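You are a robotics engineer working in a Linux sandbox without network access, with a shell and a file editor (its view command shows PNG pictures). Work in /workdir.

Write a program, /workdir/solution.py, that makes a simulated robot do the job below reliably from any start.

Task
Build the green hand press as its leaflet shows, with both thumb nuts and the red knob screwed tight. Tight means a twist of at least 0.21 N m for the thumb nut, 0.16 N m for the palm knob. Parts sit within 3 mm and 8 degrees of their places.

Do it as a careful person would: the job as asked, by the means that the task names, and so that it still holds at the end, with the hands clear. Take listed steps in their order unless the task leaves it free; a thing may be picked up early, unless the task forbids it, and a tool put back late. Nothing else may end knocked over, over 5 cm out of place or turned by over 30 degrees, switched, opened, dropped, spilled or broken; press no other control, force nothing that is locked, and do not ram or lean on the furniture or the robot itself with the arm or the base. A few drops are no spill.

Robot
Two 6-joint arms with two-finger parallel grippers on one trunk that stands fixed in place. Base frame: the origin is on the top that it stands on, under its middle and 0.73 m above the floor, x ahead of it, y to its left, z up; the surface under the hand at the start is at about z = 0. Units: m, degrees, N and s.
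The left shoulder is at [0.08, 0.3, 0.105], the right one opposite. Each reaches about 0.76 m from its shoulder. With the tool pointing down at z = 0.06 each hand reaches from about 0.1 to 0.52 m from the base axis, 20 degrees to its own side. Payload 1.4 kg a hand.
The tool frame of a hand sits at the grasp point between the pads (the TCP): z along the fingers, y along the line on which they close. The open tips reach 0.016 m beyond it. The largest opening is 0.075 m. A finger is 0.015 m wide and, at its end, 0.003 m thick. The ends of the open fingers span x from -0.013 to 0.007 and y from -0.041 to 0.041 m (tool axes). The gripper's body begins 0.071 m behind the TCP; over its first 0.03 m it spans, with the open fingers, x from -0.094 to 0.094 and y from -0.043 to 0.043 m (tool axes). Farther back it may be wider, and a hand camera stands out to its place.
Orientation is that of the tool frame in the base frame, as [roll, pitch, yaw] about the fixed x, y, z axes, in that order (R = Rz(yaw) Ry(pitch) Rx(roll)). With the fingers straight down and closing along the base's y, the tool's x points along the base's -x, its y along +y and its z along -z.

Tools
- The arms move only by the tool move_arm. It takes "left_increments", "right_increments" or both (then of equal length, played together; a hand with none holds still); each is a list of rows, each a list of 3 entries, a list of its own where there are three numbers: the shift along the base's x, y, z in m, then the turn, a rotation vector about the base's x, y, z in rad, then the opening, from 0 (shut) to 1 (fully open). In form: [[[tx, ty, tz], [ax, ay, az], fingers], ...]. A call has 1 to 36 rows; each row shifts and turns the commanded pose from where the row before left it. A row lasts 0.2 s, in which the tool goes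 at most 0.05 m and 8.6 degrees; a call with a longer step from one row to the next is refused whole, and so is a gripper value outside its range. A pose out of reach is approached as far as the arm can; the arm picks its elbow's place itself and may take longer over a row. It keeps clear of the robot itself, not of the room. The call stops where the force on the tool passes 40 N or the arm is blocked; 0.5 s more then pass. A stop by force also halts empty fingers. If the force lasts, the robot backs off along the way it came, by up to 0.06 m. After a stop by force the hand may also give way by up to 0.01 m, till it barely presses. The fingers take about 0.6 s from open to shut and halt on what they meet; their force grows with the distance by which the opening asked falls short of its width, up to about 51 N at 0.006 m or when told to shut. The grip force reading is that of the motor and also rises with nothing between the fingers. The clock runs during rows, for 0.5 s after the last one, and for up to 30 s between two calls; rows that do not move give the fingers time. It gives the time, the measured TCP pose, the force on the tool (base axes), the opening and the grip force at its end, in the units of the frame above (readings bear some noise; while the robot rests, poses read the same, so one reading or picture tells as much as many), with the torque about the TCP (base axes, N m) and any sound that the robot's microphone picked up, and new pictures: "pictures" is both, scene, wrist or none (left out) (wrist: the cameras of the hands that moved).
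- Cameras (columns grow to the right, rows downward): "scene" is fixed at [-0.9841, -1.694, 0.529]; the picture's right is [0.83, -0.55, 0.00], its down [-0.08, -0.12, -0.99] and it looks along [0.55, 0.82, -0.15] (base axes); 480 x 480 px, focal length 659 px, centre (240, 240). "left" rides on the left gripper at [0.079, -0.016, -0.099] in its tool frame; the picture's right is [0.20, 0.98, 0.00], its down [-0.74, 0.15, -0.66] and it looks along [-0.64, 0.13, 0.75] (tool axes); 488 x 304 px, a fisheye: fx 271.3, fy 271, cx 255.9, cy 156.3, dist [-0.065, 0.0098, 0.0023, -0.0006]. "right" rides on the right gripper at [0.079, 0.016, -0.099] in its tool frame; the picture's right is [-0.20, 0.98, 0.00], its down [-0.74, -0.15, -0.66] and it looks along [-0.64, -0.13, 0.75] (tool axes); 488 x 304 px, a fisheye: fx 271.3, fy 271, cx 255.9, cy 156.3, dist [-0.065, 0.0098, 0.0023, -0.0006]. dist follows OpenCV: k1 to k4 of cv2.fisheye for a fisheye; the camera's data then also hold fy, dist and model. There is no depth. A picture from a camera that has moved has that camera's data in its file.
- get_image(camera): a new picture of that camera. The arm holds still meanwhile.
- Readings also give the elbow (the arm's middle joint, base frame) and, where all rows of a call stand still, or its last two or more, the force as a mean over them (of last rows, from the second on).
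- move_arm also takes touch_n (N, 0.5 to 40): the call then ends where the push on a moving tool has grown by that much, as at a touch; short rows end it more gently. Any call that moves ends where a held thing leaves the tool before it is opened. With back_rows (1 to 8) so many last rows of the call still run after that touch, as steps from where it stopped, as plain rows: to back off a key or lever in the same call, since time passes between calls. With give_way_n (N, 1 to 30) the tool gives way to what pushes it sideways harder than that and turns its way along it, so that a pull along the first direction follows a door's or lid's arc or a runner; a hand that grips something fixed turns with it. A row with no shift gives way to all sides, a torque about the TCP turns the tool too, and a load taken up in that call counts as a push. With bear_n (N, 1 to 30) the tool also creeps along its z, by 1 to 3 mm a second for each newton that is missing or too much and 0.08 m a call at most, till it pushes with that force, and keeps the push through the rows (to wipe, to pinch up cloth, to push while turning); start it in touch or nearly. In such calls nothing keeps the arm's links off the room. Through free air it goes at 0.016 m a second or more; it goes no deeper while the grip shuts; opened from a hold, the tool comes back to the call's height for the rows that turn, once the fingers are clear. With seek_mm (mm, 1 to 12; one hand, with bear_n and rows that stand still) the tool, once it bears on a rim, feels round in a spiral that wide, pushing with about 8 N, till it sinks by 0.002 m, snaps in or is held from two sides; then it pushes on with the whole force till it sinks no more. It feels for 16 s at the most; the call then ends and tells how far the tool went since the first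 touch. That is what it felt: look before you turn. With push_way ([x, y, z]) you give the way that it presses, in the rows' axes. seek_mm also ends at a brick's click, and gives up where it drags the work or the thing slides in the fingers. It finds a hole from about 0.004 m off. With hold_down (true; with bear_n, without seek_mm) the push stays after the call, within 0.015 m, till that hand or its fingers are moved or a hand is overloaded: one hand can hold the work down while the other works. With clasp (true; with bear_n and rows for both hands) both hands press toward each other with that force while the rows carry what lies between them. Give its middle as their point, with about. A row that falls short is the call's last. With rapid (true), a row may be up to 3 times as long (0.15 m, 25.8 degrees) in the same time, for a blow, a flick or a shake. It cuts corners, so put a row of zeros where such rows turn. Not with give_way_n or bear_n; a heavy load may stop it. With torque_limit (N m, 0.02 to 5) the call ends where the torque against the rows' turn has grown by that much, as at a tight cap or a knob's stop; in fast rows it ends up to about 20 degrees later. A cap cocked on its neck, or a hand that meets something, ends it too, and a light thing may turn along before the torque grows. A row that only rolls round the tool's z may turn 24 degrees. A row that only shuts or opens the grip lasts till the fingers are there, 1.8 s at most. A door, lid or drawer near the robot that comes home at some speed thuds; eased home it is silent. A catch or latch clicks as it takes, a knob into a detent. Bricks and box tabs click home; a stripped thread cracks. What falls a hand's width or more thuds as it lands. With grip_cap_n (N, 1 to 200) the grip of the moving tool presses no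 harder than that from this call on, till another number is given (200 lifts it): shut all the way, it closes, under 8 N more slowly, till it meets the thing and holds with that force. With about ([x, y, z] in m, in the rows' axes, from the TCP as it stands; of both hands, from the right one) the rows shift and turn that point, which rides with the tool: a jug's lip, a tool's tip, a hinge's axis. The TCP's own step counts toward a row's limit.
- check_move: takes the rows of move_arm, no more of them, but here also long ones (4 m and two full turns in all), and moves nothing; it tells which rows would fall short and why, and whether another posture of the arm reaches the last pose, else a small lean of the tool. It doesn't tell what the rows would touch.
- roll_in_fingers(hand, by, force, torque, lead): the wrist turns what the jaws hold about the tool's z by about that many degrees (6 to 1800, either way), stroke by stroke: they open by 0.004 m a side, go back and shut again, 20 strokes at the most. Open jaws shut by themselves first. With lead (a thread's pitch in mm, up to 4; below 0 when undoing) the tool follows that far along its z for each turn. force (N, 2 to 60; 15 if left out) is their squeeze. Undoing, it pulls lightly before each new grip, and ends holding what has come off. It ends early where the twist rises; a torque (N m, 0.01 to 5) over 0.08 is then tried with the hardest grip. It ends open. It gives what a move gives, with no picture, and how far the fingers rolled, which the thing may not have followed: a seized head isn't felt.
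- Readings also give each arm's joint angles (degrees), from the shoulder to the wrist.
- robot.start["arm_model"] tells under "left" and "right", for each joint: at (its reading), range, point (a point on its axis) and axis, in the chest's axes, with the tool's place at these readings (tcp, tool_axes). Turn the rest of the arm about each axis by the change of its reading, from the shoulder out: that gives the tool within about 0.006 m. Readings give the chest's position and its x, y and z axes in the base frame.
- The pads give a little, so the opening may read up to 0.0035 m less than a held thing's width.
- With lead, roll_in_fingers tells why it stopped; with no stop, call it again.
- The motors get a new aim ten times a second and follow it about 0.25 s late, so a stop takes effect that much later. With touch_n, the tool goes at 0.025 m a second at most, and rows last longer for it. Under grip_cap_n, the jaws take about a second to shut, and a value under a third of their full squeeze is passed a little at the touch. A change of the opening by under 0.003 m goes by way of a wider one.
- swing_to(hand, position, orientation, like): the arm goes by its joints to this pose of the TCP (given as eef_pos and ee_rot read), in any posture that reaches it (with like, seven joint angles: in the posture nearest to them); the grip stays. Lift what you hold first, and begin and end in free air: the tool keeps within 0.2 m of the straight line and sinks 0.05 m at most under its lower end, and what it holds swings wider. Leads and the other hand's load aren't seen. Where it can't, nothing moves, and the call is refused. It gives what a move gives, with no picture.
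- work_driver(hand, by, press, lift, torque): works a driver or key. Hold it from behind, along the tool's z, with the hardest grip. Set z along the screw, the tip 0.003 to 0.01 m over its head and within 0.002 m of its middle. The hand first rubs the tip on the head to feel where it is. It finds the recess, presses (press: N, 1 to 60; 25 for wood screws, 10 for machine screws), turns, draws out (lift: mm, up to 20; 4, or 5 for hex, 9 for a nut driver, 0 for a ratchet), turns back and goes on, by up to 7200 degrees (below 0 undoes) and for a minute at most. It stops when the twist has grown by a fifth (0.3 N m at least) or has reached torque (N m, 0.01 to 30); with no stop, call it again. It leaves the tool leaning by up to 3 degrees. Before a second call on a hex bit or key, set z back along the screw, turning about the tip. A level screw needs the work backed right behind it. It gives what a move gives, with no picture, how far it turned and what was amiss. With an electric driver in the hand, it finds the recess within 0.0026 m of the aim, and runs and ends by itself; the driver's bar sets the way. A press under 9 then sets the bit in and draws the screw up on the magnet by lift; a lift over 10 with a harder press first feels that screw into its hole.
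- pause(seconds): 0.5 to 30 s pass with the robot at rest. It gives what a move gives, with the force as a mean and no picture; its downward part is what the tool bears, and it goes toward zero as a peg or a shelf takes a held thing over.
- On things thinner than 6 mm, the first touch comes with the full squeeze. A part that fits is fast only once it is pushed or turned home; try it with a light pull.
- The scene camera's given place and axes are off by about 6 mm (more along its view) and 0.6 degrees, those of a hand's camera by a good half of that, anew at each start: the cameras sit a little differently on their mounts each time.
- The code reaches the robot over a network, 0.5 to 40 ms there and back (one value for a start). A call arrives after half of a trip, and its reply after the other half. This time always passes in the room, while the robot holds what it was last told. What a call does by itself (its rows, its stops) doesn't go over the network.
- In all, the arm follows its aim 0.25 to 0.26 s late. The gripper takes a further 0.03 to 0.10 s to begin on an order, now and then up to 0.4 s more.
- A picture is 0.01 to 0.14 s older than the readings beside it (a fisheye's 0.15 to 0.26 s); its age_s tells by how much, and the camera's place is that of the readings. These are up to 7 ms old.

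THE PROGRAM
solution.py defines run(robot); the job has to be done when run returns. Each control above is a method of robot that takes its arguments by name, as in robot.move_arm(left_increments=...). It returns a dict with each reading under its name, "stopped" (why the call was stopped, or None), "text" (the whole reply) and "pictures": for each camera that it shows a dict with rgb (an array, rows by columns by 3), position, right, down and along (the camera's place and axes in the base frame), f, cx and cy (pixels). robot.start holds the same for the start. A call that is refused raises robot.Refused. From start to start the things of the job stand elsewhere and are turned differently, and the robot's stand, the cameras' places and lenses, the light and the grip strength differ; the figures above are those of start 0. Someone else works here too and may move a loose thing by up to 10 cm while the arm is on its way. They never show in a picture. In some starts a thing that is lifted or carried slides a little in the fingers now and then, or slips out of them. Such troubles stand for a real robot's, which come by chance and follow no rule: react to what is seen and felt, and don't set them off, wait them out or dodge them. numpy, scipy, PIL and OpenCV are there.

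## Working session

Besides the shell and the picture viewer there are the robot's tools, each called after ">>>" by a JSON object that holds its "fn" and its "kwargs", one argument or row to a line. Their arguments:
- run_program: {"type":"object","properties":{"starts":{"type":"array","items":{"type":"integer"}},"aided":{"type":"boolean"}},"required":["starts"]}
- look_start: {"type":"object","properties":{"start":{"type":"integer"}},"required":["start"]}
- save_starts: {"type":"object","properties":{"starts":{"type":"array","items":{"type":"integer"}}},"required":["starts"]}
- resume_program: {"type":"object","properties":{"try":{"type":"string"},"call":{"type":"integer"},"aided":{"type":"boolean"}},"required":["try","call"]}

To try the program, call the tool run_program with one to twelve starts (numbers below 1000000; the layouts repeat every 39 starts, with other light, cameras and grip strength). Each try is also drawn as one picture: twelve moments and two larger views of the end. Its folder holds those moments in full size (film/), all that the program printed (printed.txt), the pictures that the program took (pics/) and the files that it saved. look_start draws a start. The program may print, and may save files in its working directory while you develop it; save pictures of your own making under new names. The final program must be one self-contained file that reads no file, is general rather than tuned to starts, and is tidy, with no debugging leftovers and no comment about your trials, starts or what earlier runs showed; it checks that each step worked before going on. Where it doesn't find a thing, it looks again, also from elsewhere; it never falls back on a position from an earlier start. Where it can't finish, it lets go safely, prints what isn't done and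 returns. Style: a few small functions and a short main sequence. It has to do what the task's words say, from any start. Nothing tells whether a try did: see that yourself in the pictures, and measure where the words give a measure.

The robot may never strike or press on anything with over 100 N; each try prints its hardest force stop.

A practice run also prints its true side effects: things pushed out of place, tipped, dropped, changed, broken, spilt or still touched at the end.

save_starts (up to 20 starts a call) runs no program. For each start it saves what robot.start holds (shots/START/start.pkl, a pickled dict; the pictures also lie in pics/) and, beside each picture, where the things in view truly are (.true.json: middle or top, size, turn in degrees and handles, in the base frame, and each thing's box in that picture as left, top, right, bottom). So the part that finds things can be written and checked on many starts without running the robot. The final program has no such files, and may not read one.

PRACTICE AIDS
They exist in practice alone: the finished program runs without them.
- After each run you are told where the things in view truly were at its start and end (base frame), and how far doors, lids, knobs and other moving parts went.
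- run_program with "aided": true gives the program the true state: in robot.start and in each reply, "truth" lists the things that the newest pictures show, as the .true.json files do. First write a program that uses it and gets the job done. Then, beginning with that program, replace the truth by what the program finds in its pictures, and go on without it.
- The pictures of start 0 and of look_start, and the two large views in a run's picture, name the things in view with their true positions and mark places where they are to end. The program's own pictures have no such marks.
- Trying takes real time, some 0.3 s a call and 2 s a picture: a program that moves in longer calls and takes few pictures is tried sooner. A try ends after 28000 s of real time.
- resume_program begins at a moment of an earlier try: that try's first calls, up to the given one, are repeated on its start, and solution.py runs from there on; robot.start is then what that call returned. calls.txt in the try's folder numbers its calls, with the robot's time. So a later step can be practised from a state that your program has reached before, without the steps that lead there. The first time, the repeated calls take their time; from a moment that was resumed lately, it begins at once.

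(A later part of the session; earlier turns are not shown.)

```bash
cd /workdir; cat solution.py | sed -n 1,700p
```

```text
"""Builds the hand press with the left hand, guided by its camera.

Lengths are in mm and angles in rad; poses are 4 x 4 matrices.
"""
from contextlib import suppress
from copy import copy
from dataclasses import dataclass
from functools import cached_property
from itertools import product

import cv2
import numpy as np
from numpy.linalg import inv, norm
from scipy.ndimage import distance_transform_edt, map_coordinates
from scipy.optimize import least_squares
from scipy.spatial.transform import Rotation

DEG = np.pi / 180
ROUND = 36      # the symmetry of a round thing: it is tried in so many turns
DICE = np.random.default_rng(0)


class Trouble(Exception):
    """A step did not work."""


# ---------------------------------------------------------------- poses and solids

def frame(R=np.eye(3), p=(0, 0, 0)):
    M = np.zeros(np.broadcast_shapes(np.shape(R)[:-2], np.shape(p)[:-1]) + (4, 4))
    M[..., :3, :3], M[..., :3, 3], M[..., 3, 3] = R, p, 1
    return M


def turn(w):
    return Rotation.from_rotvec(np.reshape(w, (-1, 3))).as_matrix().reshape(np.shape(w)[:-1] + (3, 3))


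def turn_of(M):
    return Rotation.from_matrix(M[..., :3, :3].reshape(-1, 3, 3)).as_rotvec().reshape(M.shape[:-2] + (3,))


def twist(x):
    return frame(turn(x[..., 3:]), x[..., :3])


def untwist(M):
    return np.concatenate([M[..., :3, 3], turn_of(M)], -1)


def at(x=0, y=0, z=0, yaw=0):
    return frame(turn([0, 0, yaw]), (x, y, z))


def apply(M, points):
    return points @ np.swapaxes(M[..., :3, :3], -1, -2) + M[..., None, :3, 3]


def unit(v):
    return v / (norm(v, axis=-1, keepdims=True) + 1e-12)


def nearest_turn(pose, like, symmetry):
    """The pose, turned about its upright axis in a way that doesn't matter, as near as can be to another."""
    x, y, _ = pose[:3, :3].T @ like[:3, 0]
    yaw, step = np.arctan2(y, x), 2 * np.pi / symmetry
    return pose @ at(yaw=yaw if symmetry == ROUND else step * round(yaw / step))


def pointing(yaw, pitch=0, roll=0):
    """Tool axes: fingers down, camera looking along yaw, tips swung that way by pitch."""
    return Rotation.from_euler('ZYX', [yaw, -pitch, roll]).as_matrix() @ np.diag([-1., 1, -1])


class Solid:
    """A convex body lofted through rings of corners, lowest first; one ring alone is a rim."""

    def __init__(self, rings, tint=(0, 0, 0)):
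        V = np.array(rings, float)
        W = np.roll(V, -1, 1)
        up = np.broadcast_to([0, 0, 1.], V[:1].shape)
        side = unit(np.cross(W[1:] - V[:-1], V[1:] - W[:-1]))
        faces = np.concatenate([-up if len(V) > 1 else up, side, up])

        def join(*arrays):
            return np.concatenate([a.reshape(-1, 3) for a in arrays])
        self.tint, self.rim, self.corners = tint, len(V) == 1, join(V)
        self.starts, self.ends = join(V, V[:-1]), join(W, V[1:])
        self.beside = join(faces[:-1], np.roll(side, 1, 1)), join(faces[1:], side)
        self.sharp = ((self.beside[0] * self.beside[1]).sum(1) < 0.6) | self.rim
        self.normals = join(side, -up[:, 0], up[:, 0])
        self.offsets = (self.normals * join(V[:-1], V[0, 0], V[-1, 0])).sum(1)

    def moved(self, M):
        other, R = copy(self), M[:3, :3]
        other.corners, other.starts, other.ends = (apply(M, p) for p in (self.corners, self.starts, self.ends))
        other.normals, *other.beside = (n @ R.T for n in (self.normals, *self.beside))
        other.offsets = self.offsets + other.normals @ M[:3, 3]
        return other

    def hides(self, points, eye, margin):
        if self.rim:
            return np.zeros(len(points), bool)
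        f = points @ self.normals.T - self.offsets - margin
        g = eye @ self.normals.T - self.offsets - margin
        with np.errstate(all='ignore'):
            t = f / (f - g)
        enters = np.where(f > 0, np.where(g > 0, 2, t), 0).max(-1)
        leaves = np.where((g > 0) & (f <= 0), t, 1).min(-1)
        return enters < leaves


def rod(x, y, profile, tint=(0, 0, 0), sides=24):
    """profile: (height, radius) pairs."""
    a = np.arange(sides) * 2 * np.pi / sides
    return Solid([np.c_[x + r * np.cos(a), y + r * np.sin(a), z + 0 * a] for z, r in profile], tint)


def box(a, b, profile, tint=(0, 0, 0)):
    """Half sizes a and b; profile: (height, inset) pairs."""
    return Solid([[(i * (a - c), j * (b - c), z) for i, j in ((1, 1), (-1, 1), (-1, -1), (1, -1))]
                  for z, c in profile], tint)


def slab(x0, x1, y0, y1, z0, z1):
    return Solid([[(x1, y1, z), (x0, y1, z), (x0, y0, z), (x1, y0, z)] for z in (z0, z1)])


def distance(bodies, points, far=120):
    """How far each point is from the nearest of the (solids, pose) bodies, up to far."""
    flat = points.reshape(-1, 3)
    nearest = np.full(len(flat), float(far))
    for solids, pose in bodies:
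        corners = apply(pose, np.concatenate([s.corners for s in solids]))
        near = ((flat > corners.min(0) - far) & (flat < corners.max(0) + far)).all(1)
        local = apply(inv(pose), flat[near])
        for s in solids:
            if not s.rim and near.any():
                nearest[near] = np.minimum(nearest[near], (s.normals @ local.T - s.offsets[:, None]).max(0))
    return nearest.reshape(points.shape[:-1])


# ---------------------------------------------------------------- the arm's geometry

GIVE = np.array([0, 1, 0.5, 1.9, 4.2, 0]) * DEG / 300   # how far each joint sags, for each mm of the hand's lever
PRELOAD = np.array([0, 1.5, 0.2, 0, 0, 0]) * DEG        # the share of that which the readings allow for
HAND_MIDDLE = np.array([[-35, 0, -120]])
STAND = ([rod(12, 0, [(0, 44), (75, 44)], sides=12),         # the robot's pole and the feet of its arms
          rod(0, 0, [(0, 40), (700, 40)], sides=12).moved(frame(turn([0, -0.3, 0]), (19, 0, 0)))]
         + [slab(24, 95, y - 124, y + 124, 0, 63) for y in (-300, 300)]), np.eye(4)


class Chain:
    """Kinematics of one arm; joint angles may come in batches."""

    def __init__(self, start, side):
        model = start['arm_model'][side]
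        live = [i for i, axis in enumerate(model['axis']) if any(axis)]
        chest = frame(np.transpose(start['chest axes']), np.multiply(start['chest position'], 1000))
        self.points = apply(chest, np.array(model['point'])[live] * 1000)
        axes = unit(np.array(model['axis'])[live])
        sense = np.sign(axes.sum(1))                    # the two arms count some joints in opposite ways
        self.axes = axes * sense[:, None] @ chest[:3, :3].T
        self.live, self.scale, self.give = live, sense * DEG, 0
        self.home = self.posture(model['at'])
        self.low, self.high = np.sort([self.posture(ends) for ends in np.transpose(model['range'])], axis=0)
        self.home_tool = chest @ frame(np.transpose(model['tool_axes']), np.multiply(model['tcp'], 1000))

    def posture(self, degrees):
        return (np.array(degrees)[self.live] - [0, 0, 0, 0, 90, 0]) * self.scale

    def corrected(self, offsets, shift):
        """The chain of an arm whose joints are off by offsets, and whose tool at home is off by shift."""
        true = copy(self)
        true.home, true.give = self.home + PRELOAD - offsets, GIVE
        shift = shift + (self.home_tool - true.tool(self.home))[:3, 3]
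        true.points, true.home_tool = self.points + shift, at(*shift) @ self.home_tool
        return true

    def links(self, q):
        """Joint points, joint axes and the tool's pose."""
        M, points, axes = np.eye(4), [], []
        for k, (p, a) in enumerate(zip(self.points, self.axes)):
            R = turn(a * (q[..., k, None] - self.home[k]))
            M = M @ frame(R, p - R @ p)
            points.append(M[..., :3, :3] @ p + M[..., :3, 3])
            axes.append(M[..., :3, :3] @ a)
        points, axes, tool = np.stack(points, -2), np.stack(axes, -2), M @ self.home_tool
        sag = axes * (self.give * np.cross(apply(tool, HAND_MIDDLE) - points, axes)[..., 2])[..., None]
        drop = np.cross(sag, tool[..., None, :3, 3] - points).sum(-2)
        return points, axes, frame(turn(sag.sum(-2)) @ tool[..., :3, :3], tool[..., :3, 3] + drop)

    def tool(self, q):
        return self.links(q)[2]

    def guess(self, goal):
        """A posture from which solve converges."""
        x, y = np.moveaxis(goal[..., :2, 3] - self.points[0, :2], -1, 0)
        q = np.broadcast_to(self.home, x.shape + (6,)).copy()
        q[..., 0] = np.arctan2(y, x)
        heading = np.arctan2(-goal[..., 0, 1], goal[..., 1, 1])
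        q[..., 5] = (heading - q[..., 0] + np.pi) % (2 * np.pi) - np.pi
        return q

    def solve(self, goal, q, low, high, tip=np.zeros(3)):
        """Joint angles for a tool pose, and the angle and length by which they miss it.

        At a joint's limit the tool leans, and the tip (in tool axes) keeps its place.
        """
        for _ in range(12):
            q = np.clip(q, low, high)
            points, axes, tool = self.links(q)
            here = tool[..., :3, :3] @ tip + tool[..., :3, 3]
            miss = np.concatenate([goal[..., :3, :3] @ tip + goal[..., :3, 3] - here,
                                   20 * turn_of(goal @ inv(tool))], -1)
            J = np.concatenate([np.cross(axes, here[..., None, :] - points), 20 * axes], -1)
            step = np.linalg.solve(J @ np.swapaxes(J, -1, -2) + 0.1 * np.eye(6), J @ miss[..., None])[..., 0]
            J = J * ~(((q >= high) & (step > 0)) | ((q <= low) & (step < 0)))[..., None]
            step = np.linalg.solve(J @ np.swapaxes(J, -1, -2) + 0.1 * np.eye(6), J @ miss[..., None])[..., 0]
            q = q + step / np.maximum(1, abs(step).max(-1, keepdims=True) / 0.4)
        return np.clip(q, low, high), norm(miss[..., 3:], axis=-1) / 20, norm(miss[..., :3], axis=-1)


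def hand_balls(gap, side):
    """Balls (x, y, z, radius) that cover the hand, in tool axes."""
    finger = [(14.3, 1.7, (5.5, 0.5, -5)), (5, 3, (4, -4, -12)), (-6, 4, (3, -5, -13, -21)), (-18, 5.5, (2, -9, -20, -31)),
              (-32, 8.5, (-1, -14, -27, -40)), (-53, 12, (-4, -24, -44, -64, -80))]
    balls = [(x, s * (gap / 2 + r), z, r) for z, r, xs in finger for x in xs for s in (1, -1)]
    balls += [(x, y, -76, 16) for x in (-6, -30, -54, -78) for y in (-30, -10, 10, 30)]
    balls += [(-44, 0, z, 31) for z in (-110, -145, -180)]
    y = -16 if side == 'left' else 16
    balls += [(-15 + 100 * t, y * t, -115 + 10 * t, 8) for t in (.15, .3, .45, .6, .75)] + [(85, y, -105, 18)]
    return np.array(balls, float)


def arm_balls(points, axes):
    """Centres and radii of balls that cover the upper arm, the forearm and the wrist."""
    t = np.linspace(0, 1, 6)[:, None]
    shoulder, elbow, wrist, cross = (points[..., k, None, :] for k in (1, 2, 3, 4))
    along = unit(wrist - elbow)
    corner = elbow + 14 * along + 58 * np.cross(along, axes[..., 2, None, :])
    centres = [shoulder + t[2:] * (elbow - shoulder), corner + t * (wrist - corner), cross + 20 * axes[..., 4, None, :]]
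    return np.concatenate(centres, -2), np.array([38, 38, 48, 77, 54, 44, 36, 36, 36, 44, 50.])


# ---------------------------------------------------------------- pictures and model fitting

FINGER = [(-42, -55, 2.4, 18.8), (-11.5, -29.5, 0.6, 7.2), (16, -5.4, -0.3, 2.3)]   # z, back edge, inner and outer face


def fingers(gap, sections=FINGER):
    def ring(side, z, back, inner, outer):
        y0, y1 = sorted((side * (gap / 2 + inner), side * (gap / 2 + outer)))
        return [(7.3, y1, z), (back, y1, z), (back, y0, z), (7.3, y0, z)]
    return [Solid([ring(side, *c) for c in sections], (-.4, -.4, -.4)) for side in (1, -1)]


def palm(gap):
    return fingers(gap, [(-66, -75, 2.8, 25), FINGER[0]]) + [slab(-94, 9, -50, 50, -90, -57)]


class Lens:
    def __init__(self, picture):
        self.focal, self.centre = np.array([picture['f'], picture['fy']]), np.array([picture['cx'], picture['cy']])
        self.bend, self.size = np.array(picture['dist'], float), np.array(picture['rgb'].shape[1::-1])

    def project(self, points):
        r = np.hypot(points[..., 0], points[..., 1])
        t = np.minimum(np.arctan2(r, points[..., 2]), 1.5)
        scale = t * np.polyval(np.r_[self.bend[::-1], 1], t * t) / np.maximum(r, 1e-9)
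        return self.centre + self.focal * scale[..., None] * points[..., :2]

    def shows(self, pixels, border=4):
        return ((pixels > border) & (pixels < self.size - 1 - border)).all(-1)


def camera_pose(picture):
    axes = Rotation.from_matrix(np.transpose([picture['right'], picture['down'], picture['along']]))
    return frame(axes.as_matrix(), np.multiply(picture['position'], 1000))


class View:
    """One picture of a hand camera, with the joint readings that go with it."""

    def __init__(self, arm, picture):
        self.arm, self.lens, self.rgb, self.gap = arm, Lens(picture), picture['rgb'], arm.gap
        self.image = cv2.GaussianBlur(self.rgb.astype(np.float32), (0, 0), 0.6)
        self.q = arm.posture_for(camera_pose(picture) @ inv(arm.given_mount))
        self.fitted = [part.body for part in arm.room.built[1:]]

    @property
    def tool(self):
        return self.arm.chain.tool(self.q)

    @property
    def pose(self):
        return self.tool @ self.arm.mount

    @property
    def hand(self):
        return fingers(self.gap, FINGER[::2]) + palm(self.gap), self.tool

    def pixels(self, points):
        return self.lens.project(apply(inv(self.pose), points))

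    def mask(self, bodies):
        """The pixels that the bodies cover."""
        mask = np.zeros(self.rgb.shape[:2], np.uint8)
        for solids, pose in bodies:
            for s in solids:
                along = np.linspace(s.starts, s.ends, 5).reshape(-1, 3)
                cv2.fillConvexPoly(mask, cv2.convexHull(np.int32(self.pixels(apply(pose, along)))), 1)
        return mask

    @cached_property
    def colours(self):
        """A mask for each colour, told by how its hue differs from the table's; and one of usable pixels."""
        logs = np.log(cv2.GaussianBlur(self.image, (0, 0), 0.7) + 4)
        red, warm = np.moveaxis(-np.diff(logs) - self.arm.table_hue, -1, 0)
        yellow = warm - 1.35 * red
        usable = cv2.dilate(self.mask([self.hand] + self.fitted) | (self.image.max(2) < 3), np.ones((9, 9), np.uint8)) == 0
        wood = np.float32((yellow > -0.14) & (yellow < 0.07) & (abs(warm) < 0.15) & usable)
        light = logs[..., 1] - (cv2.blur(logs[..., 1] * wood, (61, 61)) + 1e-3 * np.median(logs[..., 1])) / (
            cv2.blur(wood, (61, 61)) + 1e-3)
        grey = (abs(yellow) < 0.2) & (warm > -0.48)
        coils = cv2.morphologyEx(np.uint8((warm < -0.38) & (yellow < 0.2)), cv2.MORPH_CLOSE, np.ones((5, 5), np.uint8)) > 0
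        glare = (self.image[..., 1] > 238) & (light > 0.4)      # brass may shine white
        table = (wood > 0) & ~coils & (light > -0.6) & (light < 0.4)
        return dict(usable=usable, table=table, bare=table & (red > -0.045), blue=coils,
                    yellow=(abs(red) < 0.26) & (yellow > np.where(light > 0.5, 0.12, 0.35)) | glare,
                    green=(red < -0.3) & (yellow > 0.3), red=(red > 0.35) & (warm < 0.12),
< truncated lines 332-418 >
... = edges[0], match_edges(view, edges, M, reach)
            for _ in range(4):
                here = view.lens.project(apply(M, points))
                miss = ((here - targets) * across).sum(1)
                g = ((view.lens.project(apply(M, points + 0.01 * np.eye(3)[:, None])) - here) * across).sum(2).T / 0.01
                J, w = np.c_[g, np.cross(points, g)], weights / (1 + (5 * miss / reach) ** 2) ** 1.5
                H = J.T @ (J * w[:, None])
                M = M @ twist(-np.linalg.solve(H + prior, J.T @ (w * miss) + prior @ untwist(inv(expected) @ M)))
        return Fit(view, M, H, (weights * (abs(miss) < 0.7)).sum() / edges[4].sum(), edges[4].sum())

    best = settle(expected, (8, 6, 4, 3, 2, 2))
    for k in range(tries):
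        jolt = rng.normal(size=6) * np.minimum(spread, [2, 2, 2, .015, .015, .015])
        other = settle(best.M @ twist(jolt), (5, 3, 2, 2)) if k else settle(expected, (3, 2, 2, 2))
        best = max(best, other, key=lambda f: f.quality)
    return best


def fit_fingers(view):
    def attempt(pose, tries=0):
        return fit(view, fingers(view.gap), pose, [4, 4, 4, .01, .01, .01], [(palm(view.gap), pose)], tries)
    starts = [view.tool @ at(*shift) for shift in product((-3.5, 3.5), repeat=3)]
    return attempt(max(map(attempt, starts), key=lambda f: f.quality).pose, tries=4)

# ---------------------------------------------------------------- the kit

TINTS = dict(green=(-1, 1, 0), yellow=(0, 1, -1), blue=(-1, 0, 1), red=(1, -1, 0), black=(-1, 0, .5), steel=(0, 0, 0))


@dataclass(eq=False)
class Kind:
    """A sort of part, in one way of lying. Its origin is the middle of its underside, and its length runs along x."""
    name: str
    colour: str
    level: float            # the height at which its outline shows from above
    width: float            # across the fingers
    pinch: float            # the height at which the fingertips hold it
    solids: list
    symmetry: int = 2       # in how many turns about the upright axis it is the same
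    shifts: tuple = (0,)    # where along x it may be held
    righted: 'Part' = None  # if it has tumbled: what it is once the wrist has turned it back, in its own axes

    def __post_init__(self):
        self.solids[0].tint, self.round = TINTS[self.colour], self.symmetry == ROUND
        self.points = np.concatenate([np.linspace(s.starts, s.ends, 1 if len(s.corners) > 16 else 9).reshape(-1, 3)[::3]
                                      for s in self.solids if not s.rim])
        self.hover = self.points[:, 2].max() - self.pinch + 38      # how far over its grip the hand stops to look


@dataclass(eq=False)
class Part:
    kind: Kind
    pose: np.ndarray

    @property
    def body(self):
        return self.kind.solids, self.pose


def rims(z, *holes):
    return [rod(x, 0, [(z, r)]) for x, r in holes]


def tipped(kind, middle, symmetry, back, shift=0, tilt=90):
    """The kind as it lies with its top tipped toward x, about the point at the height middle.

    The wrist has to turn it back by so many degrees; its weight does the rest.
    """
    def axes(degrees):
        return turn([0, degrees * DEG, 0]) @ turn([0, 0, 90 * DEG * (kind is RAM)])
    height = -min(((s.corners - [0, 0, middle]) @ axes(tilt)[2]).min() for s in kind.solids)
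    lying, righted = (frame(axes(degrees), [0, 0, height]) @ at(z=-middle) for degrees in (tilt, back))
    return Kind(kind.name, kind.colour, height, kind.width, height - 1, [s.moved(lying) for s in kind.solids],
                symmetry, (shift,), Part(kind, righted))


BASE = Kind('base', 'green', 17, 0, 0,
            [box(79.6, 39.5, [(0, 1.7), (1.7, 0), (16.7, 0), (18.4, 1.7)])]
            + [rod(x, y, [(18.4, 5.3), (20.85, 5.3)], (1, -1, 0), 6) for x in (-68, 68) for y in (-30.1, 30.1)]
            + [rod(x, 0, [(18.4, 3), (23, 3), (29, 1.8)]) for x in (-25, 25)]
            + [rod(x, 0, [(18.4, 7), (94.6, 7), (96, 5.6)]) for x in (-55, 55)]
            + [rod(x, 0, [(96, 3.85), (119.6, 3.85), (121, 2.45)]) for x in (-55, 55)])
DIE = Kind('die', 'yellow', 14, 36, 10.5, [box(33.7, 17.7, [(0.2, 0), (15.8, 0)])] + rims(16, (-25, 3.4), (25, 3.4)),
           shifts=(-16, -8, 0, 8, 16))
SPRING = Kind('spring', 'blue', 25, 19, 35, [rod(0, 0, [(0.8, 9.15), (49.2, 9.15)])], ROUND)
SPRING.solids[0].sharp[:] = False       # only its outline is fitted
RAM = Kind('ram', 'steel', 24, 12, 34,
           [box(69.75, 15.75, [(10.2, 0), (23.8, 0)]), box(24, 14, [(0, 0), (10, 0)]),
            rod(0, 0, [(24, 6), (76.5, 6), (77.5, 5)]), rod(0, 0, [(77.5, 3.87), (88, 3.87), (89, 2.9)])]
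           + rims(24, (-55, 7.35), (55, 7.35)))
COLLAR = Kind('collar', 'yellow', 10, 24, 8, [rod(0, 0, [(0.2, 11.8), (11.8, 11.8)])] + rims(12, (0, 7.6)), ROUND)
BRIDGE = Kind('bridge', 'green', 11, 28, 8,
              [box(69.75, 13.75, [(0.2, 0), (11.8, 0)])] + rims(12, (-55, 4.5), (0, 6.75), (55, 4.5)), shifts=(-20, 0, 20))
BORE = rod(0, 0, [(0, 4.3)]).moved(frame(turn([np.pi, 0, 0])))      # the mouth of a thread, facing down
NUT = Kind('thumb nut', 'black', 10, 28, 8.5,
           [rod(0, 0, [(3, 13.45), (13.8, 13.45)]), rod(0, 0, [(0, 10), (3, 10)]), BORE] + rims(14, (0, 4.3)), ROUND)
KNOB = Kind('knob', 'red', 20, 39, 9,
            [rod(0, 0, [(12, 19.25), (24, 19.25), (27, 16), (29, 8)]), rod(0, 0, [(0, 12), (12, 12)]), BORE], ROUND)
KNOB_ON_SIDE, NUT_ON_SIDE = tipped(KNOB, 18, 1, 70), tipped(NUT, 8.5, 1, 60, 1)
ON_SIDE = [tipped(RAM, 17, 1, 72, 23), KNOB_ON_SIDE, tipped(COLLAR, 6, 2, 55, 2), NUT_ON_SIDE, tipped(SPRING, 25, 2, 83, 16)]
TUMBLED = ON_SIDE + [tipped(KNOB, 18, 1, 50, tilt=57), tipped(KNOB_ON_SIDE, 19.25, ROUND, 82),
                     tipped(NUT_ON_SIDE, 13.45, ROUND, 80)]


def ways_of_lying(upright):
    return [upright] + [kind for kind in TUMBLED if kind.name == upright.name]


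@dataclass(eq=False)
class Step:
    kind: Kind
    x: float            # its place along the base
    z: float            # the height of its underside when it is home
    gates: tuple        # the heights of its underside at which it can catch on a pin's end or shoulder
    twist: float = 0    # N m, for a part that is screwed on

    @property
    def play(self):
        """How far from its home the part may be once it has been put on."""
        return 13 if self.twist else 5


LEAFLET = [Step(DIE, 0, 18.4, (29,)),
           Step(SPRING, -55, 18.4, (121, 96)), Step(SPRING, 55, 18.4, (121, 96)),
           Step(RAM, 0, 58, (111, 86)),
           Step(COLLAR, -55, 82, (121, 96)), Step(COLLAR, 55, 82, (121, 96)),
           Step(BRIDGE, 0, 96, (147, 135.5, 121)),
           Step(NUT, -55, 108, (121,), 0.21), Step(NUT, 55, 108, (121,), 0.21),
           Step(KNOB, 0, 136, (147,), 0.16)]


# ---------------------------------------------------------------- finding things on the table

TABLE = np.array([(-20, -320), (740, 900)])     # the corners of the region that is searched
CELL = 2.5


def grid(corners, z, cell=CELL):
    x, y = np.meshgrid(*(np.arange(a, b, cell) for a, b in np.transpose(corners)), indexing='ij')
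    return np.stack([x, y, z + 0 * x], -1)


def from_above(views, points, *colours):
    """For each colour, the share of the views that show it at each point; and how well the point is seen."""
    counts = 0
    for view in views:
        masks, pixels = view.colours, np.float32(view.pixels(points))
        layers = np.float32(np.stack([masks[c] & masks['usable'] for c in ('usable',) + colours], -1))
        sharpness = (300 / norm(points - view.pose[:3, 3], axis=-1, keepdims=True)) ** 3
        counts = counts + cv2.remap(layers, pixels, None, cv2.INTER_LINEAR) * sharpness
    return *np.moveaxis(counts[..., 1:] / (counts[..., :1] + 1e-6), -1, 0), counts[..., 0]


def stencils(kind, pose, eye):
    """The cells that the part's body covers as seen from the eye, and a band round them."""
    def cells(solid):
        rays = apply(pose, solid.corners) - eye
        return (eye + rays * (kind.level - eye[2]) / rays[:, 2:])[:, 1::-1] / CELL

    def draw(solid, value):
        cv2.fillConvexPoly(body, cv2.convexHull(np.int32((cells(solid) + size) * 16)), value, shift=4)
    size = int(max(abs(cells(solid)).max() for solid in kind.solids)) + 6
    body = np.zeros((2 * size + 1, 2 * size + 1), np.uint8)
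    for solid in kind.solids if kind.righted else kind.solids[:1]:
        draw(solid, 1)
    away = cv2.distanceTransform(1 - body, cv2.DIST_L2, 5) * CELL
    core, band = cv2.distanceTransform(body, cv2.DIST_L2, 5) > 1, (away > 3) & (away < 11)
    for solid in kind.solids:
        if solid.rim and solid.normals[-1, 2] > 0.9:
            draw(solid, 0)
    core = core & (body > 0)
    return np.float32(core / core.sum()), np.float32(band / band.sum())


def candidates(kind, views, corners, least, others=(), backdrop=0, floor=0):
    """Places clear of the others where something has the kind's colour and outline: (score, pose), best first.

    Bare table round it counts in full, any other backdrop as given. It is taken to rest at the height floor.
    """
    points = grid(corners, floor + kind.level)
    own, bare, seen = from_above(views, points, kind.colour, 'table')
    if kind is SPRING and len(views) > 1:      # it stands tall, so its colour must show at its foot and its top too
        own = np.min([own] + [from_above(views, grid(corners, floor + z), kind.colour)[0] for z in (8, 42)], axis=0)
    evidence = np.float32([2 * own - 1, np.maximum(bare, backdrop) - own]) * (seen > 0.02)
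    eye = views[0].pose[:3, 3] - [*np.mean(corners, 0), floor] if len(views) == 1 else np.array([0, 0, 1e6])

    def score(yaw):
        inside, outside = (cv2.filter2D(e, -1, stencil, borderType=cv2.BORDER_CONSTANT).clip(0)
                           for e, stencil in zip(evidence, stencils(kind, at(yaw=yaw), eye)))
        return np.sqrt(inside * outside)
    yaws = [0] if kind.round else np.arange(0, 360 // kind.symmetry, 5) * DEG
    scores = np.array([score(yaw) for yaw in yaws])
    best, found = scores.max(0), []
    while best.max() > least:
        i, j = np.unravel_index(best.argmax(), best.shape)
        found.append((best[i, j], at(*points[i, j, :2], floor, yaws[scores[:, i, j].argmax()])))
        best[distance([(kind.solids[:1], found[-1][1])], points) < 15] = 0
    core = kind.points * [0.5, 0.5, 0] + [0, 0, 11]
    return [(score, pose) for score, pose in found
            if distance(others, apply(pose, core)).min() > 1 and distance([STAND], pose[:3, 3] + [0, 0, 11]) > -3]


def table_hue(view):
    """The logarithms of red over green and green over blue, for the table that fills the top of the view."""
    hues = -np.diff(np.log(view.image[:120] + 4)).reshape(-1, 2)
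    return np.median(hues[(hues > 0.12).all(1)], axis=0)


# ---------------------------------------------------------------- calibration

def calibrate(arm, finger_fits, base_fits, first, doubt):
    """Sets the arm's joint offsets and its camera's mount so that the fits agree.

    Returns the base's pose, which was first taken to be as given, to within doubt.
    """
    def scales(fits, jitter):
        spreads = [inv(f.firmness + 1e-3 * np.eye(6)) + np.diag(np.square(jitter)) for f in fits]
        return inv(np.linalg.cholesky(spreads)), inv([f.M for f in fits])

    hand_scales, hands = scales(finger_fits, [.2, .2, .2, .003, .003, .003])
    base_scales, bases = scales(base_fits, [.8, .8, .8, .004, .004, .004])
    postures = np.array([f.view.q for f in base_fits])
    spread = np.r_[np.array([.5, .4, .4, 3, 3, 3]) * DEG, [2] * 3, [3.5] * 3, [0.5 * DEG] * 3, doubt, doubt, doubt / 200]

    def unpack(x):
        offsets, shift, mount, (dx, dy, yaw) = np.split(x * spread, [6, 9, 15])
        base = at(*first[:2, 3] + [dx, dy], 0, np.arctan2(first[1, 0], first[0, 0]) + yaw)
        return arm.as_read.corrected(offsets, shift), arm.given_mount @ twist(mount), base

    def misses(x):
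        chain, mount, base = unpack(x)
        return np.r_[x, (hand_scales @ untwist(hands @ inv(mount))[..., None]).ravel(),
                     (base_scales @ untwist(bases @ inv(chain.tool(postures) @ mount) @ base)[..., None]).ravel()]

    x = least_squares(misses, 0 * spread, loss='soft_l1').x
    arm.chain, arm.mount, base = unpack(least_squares(misses, x, loss='cauchy', f_scale=2).x)
    return base


# ---------------------------------------------------------------- the space round the robot

class Room:
    """The parts that have been found, and what else stands on the table."""
    CELL = 5

    def __init__(self):
        self.arms, self.built, self.loose = [], [], []
        self.dropped = set()    # the names of parts that may have tumbled
        self.floor = 120    # the hands stay over this height till the parts are known
        self.cells = grid(TABLE, 0, self.CELL)
        x, y = self.cells[..., 0], self.cells[..., 1]
        self.bare = np.zeros(x.shape, bool)
        self.keep_off((x < 440) & (y > -100) & (y < 430))

    def keep_off(self, free):
        """Takes whatever is not free table for an obstacle: the side wall, leaning leaflets, or things that stand about."""
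        x, y = self.cells[..., 0], self.cells[..., 1]
        self.wall = np.quantile(np.where(free, y, 0).max(1)[(x[:, 0] > 100) & (x[:, 0] < 420)], 0.7) + self.CELL / 2
        _, patches = cv2.connectedComponents(np.uint8(free | (x < 150) | (y > self.wall - 15)), connectivity=4)
        self.free = free = cv2.morphologyEx(np.uint8(patches == patches[0, 0]), cv2.MORPH_CLOSE, np.ones((5, 5))) > 0
        depth = x - np.maximum.accumulate(np.where(free, x, 0), axis=0)
        table_behind = np.logical_or.accumulate(free[::-1], axis=0)[::-1]
        heights = np.where(free, -1, np.where(table_behind, 70, np.minimum(20 + 1.4 * depth, 280)))
        self.field = np.float32(distance_transform_edt(np.arange(0, 380, self.CELL) > heights[..., None]) * self.CELL)

    def chart(self, views):
        for view in views:
            table = cv2.morphologyEx(np.uint8(view.colours['bare']), cv2.MORPH_OPEN, np.ones((5, 5), np.uint8))
            self.bare |= (cv2.remap(table, np.float32(view.pixels(self.cells)), None, cv2.INTER_NEAREST) > 0) & (
                norm(self.cells - view.pose[:3, 3], axis=-1) < 600)
        for part in self.built[:1] + self.loose:
            self.bare |= distance([part.body], self.cells + [0, 0, part.kind.level]) < 14
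        self.keep_off(self.bare)

    def bodies(self, without=None):
        return [part.body for part in self.built + self.loose if part is not without]

    def press(self):
        """The parts of the press that sit exactly, as solids in the base's axes; and those with play, as bodies."""
        into_base, with_play = inv(self.built[0].pose), [p for p in self.built if p.kind in (SPRING, COLLAR)]
        return ([s.moved(into_base @ p.pose) for p in self.built if p not in with_play for s in p.kind.solids],
                [p.body for p in with_play])
```

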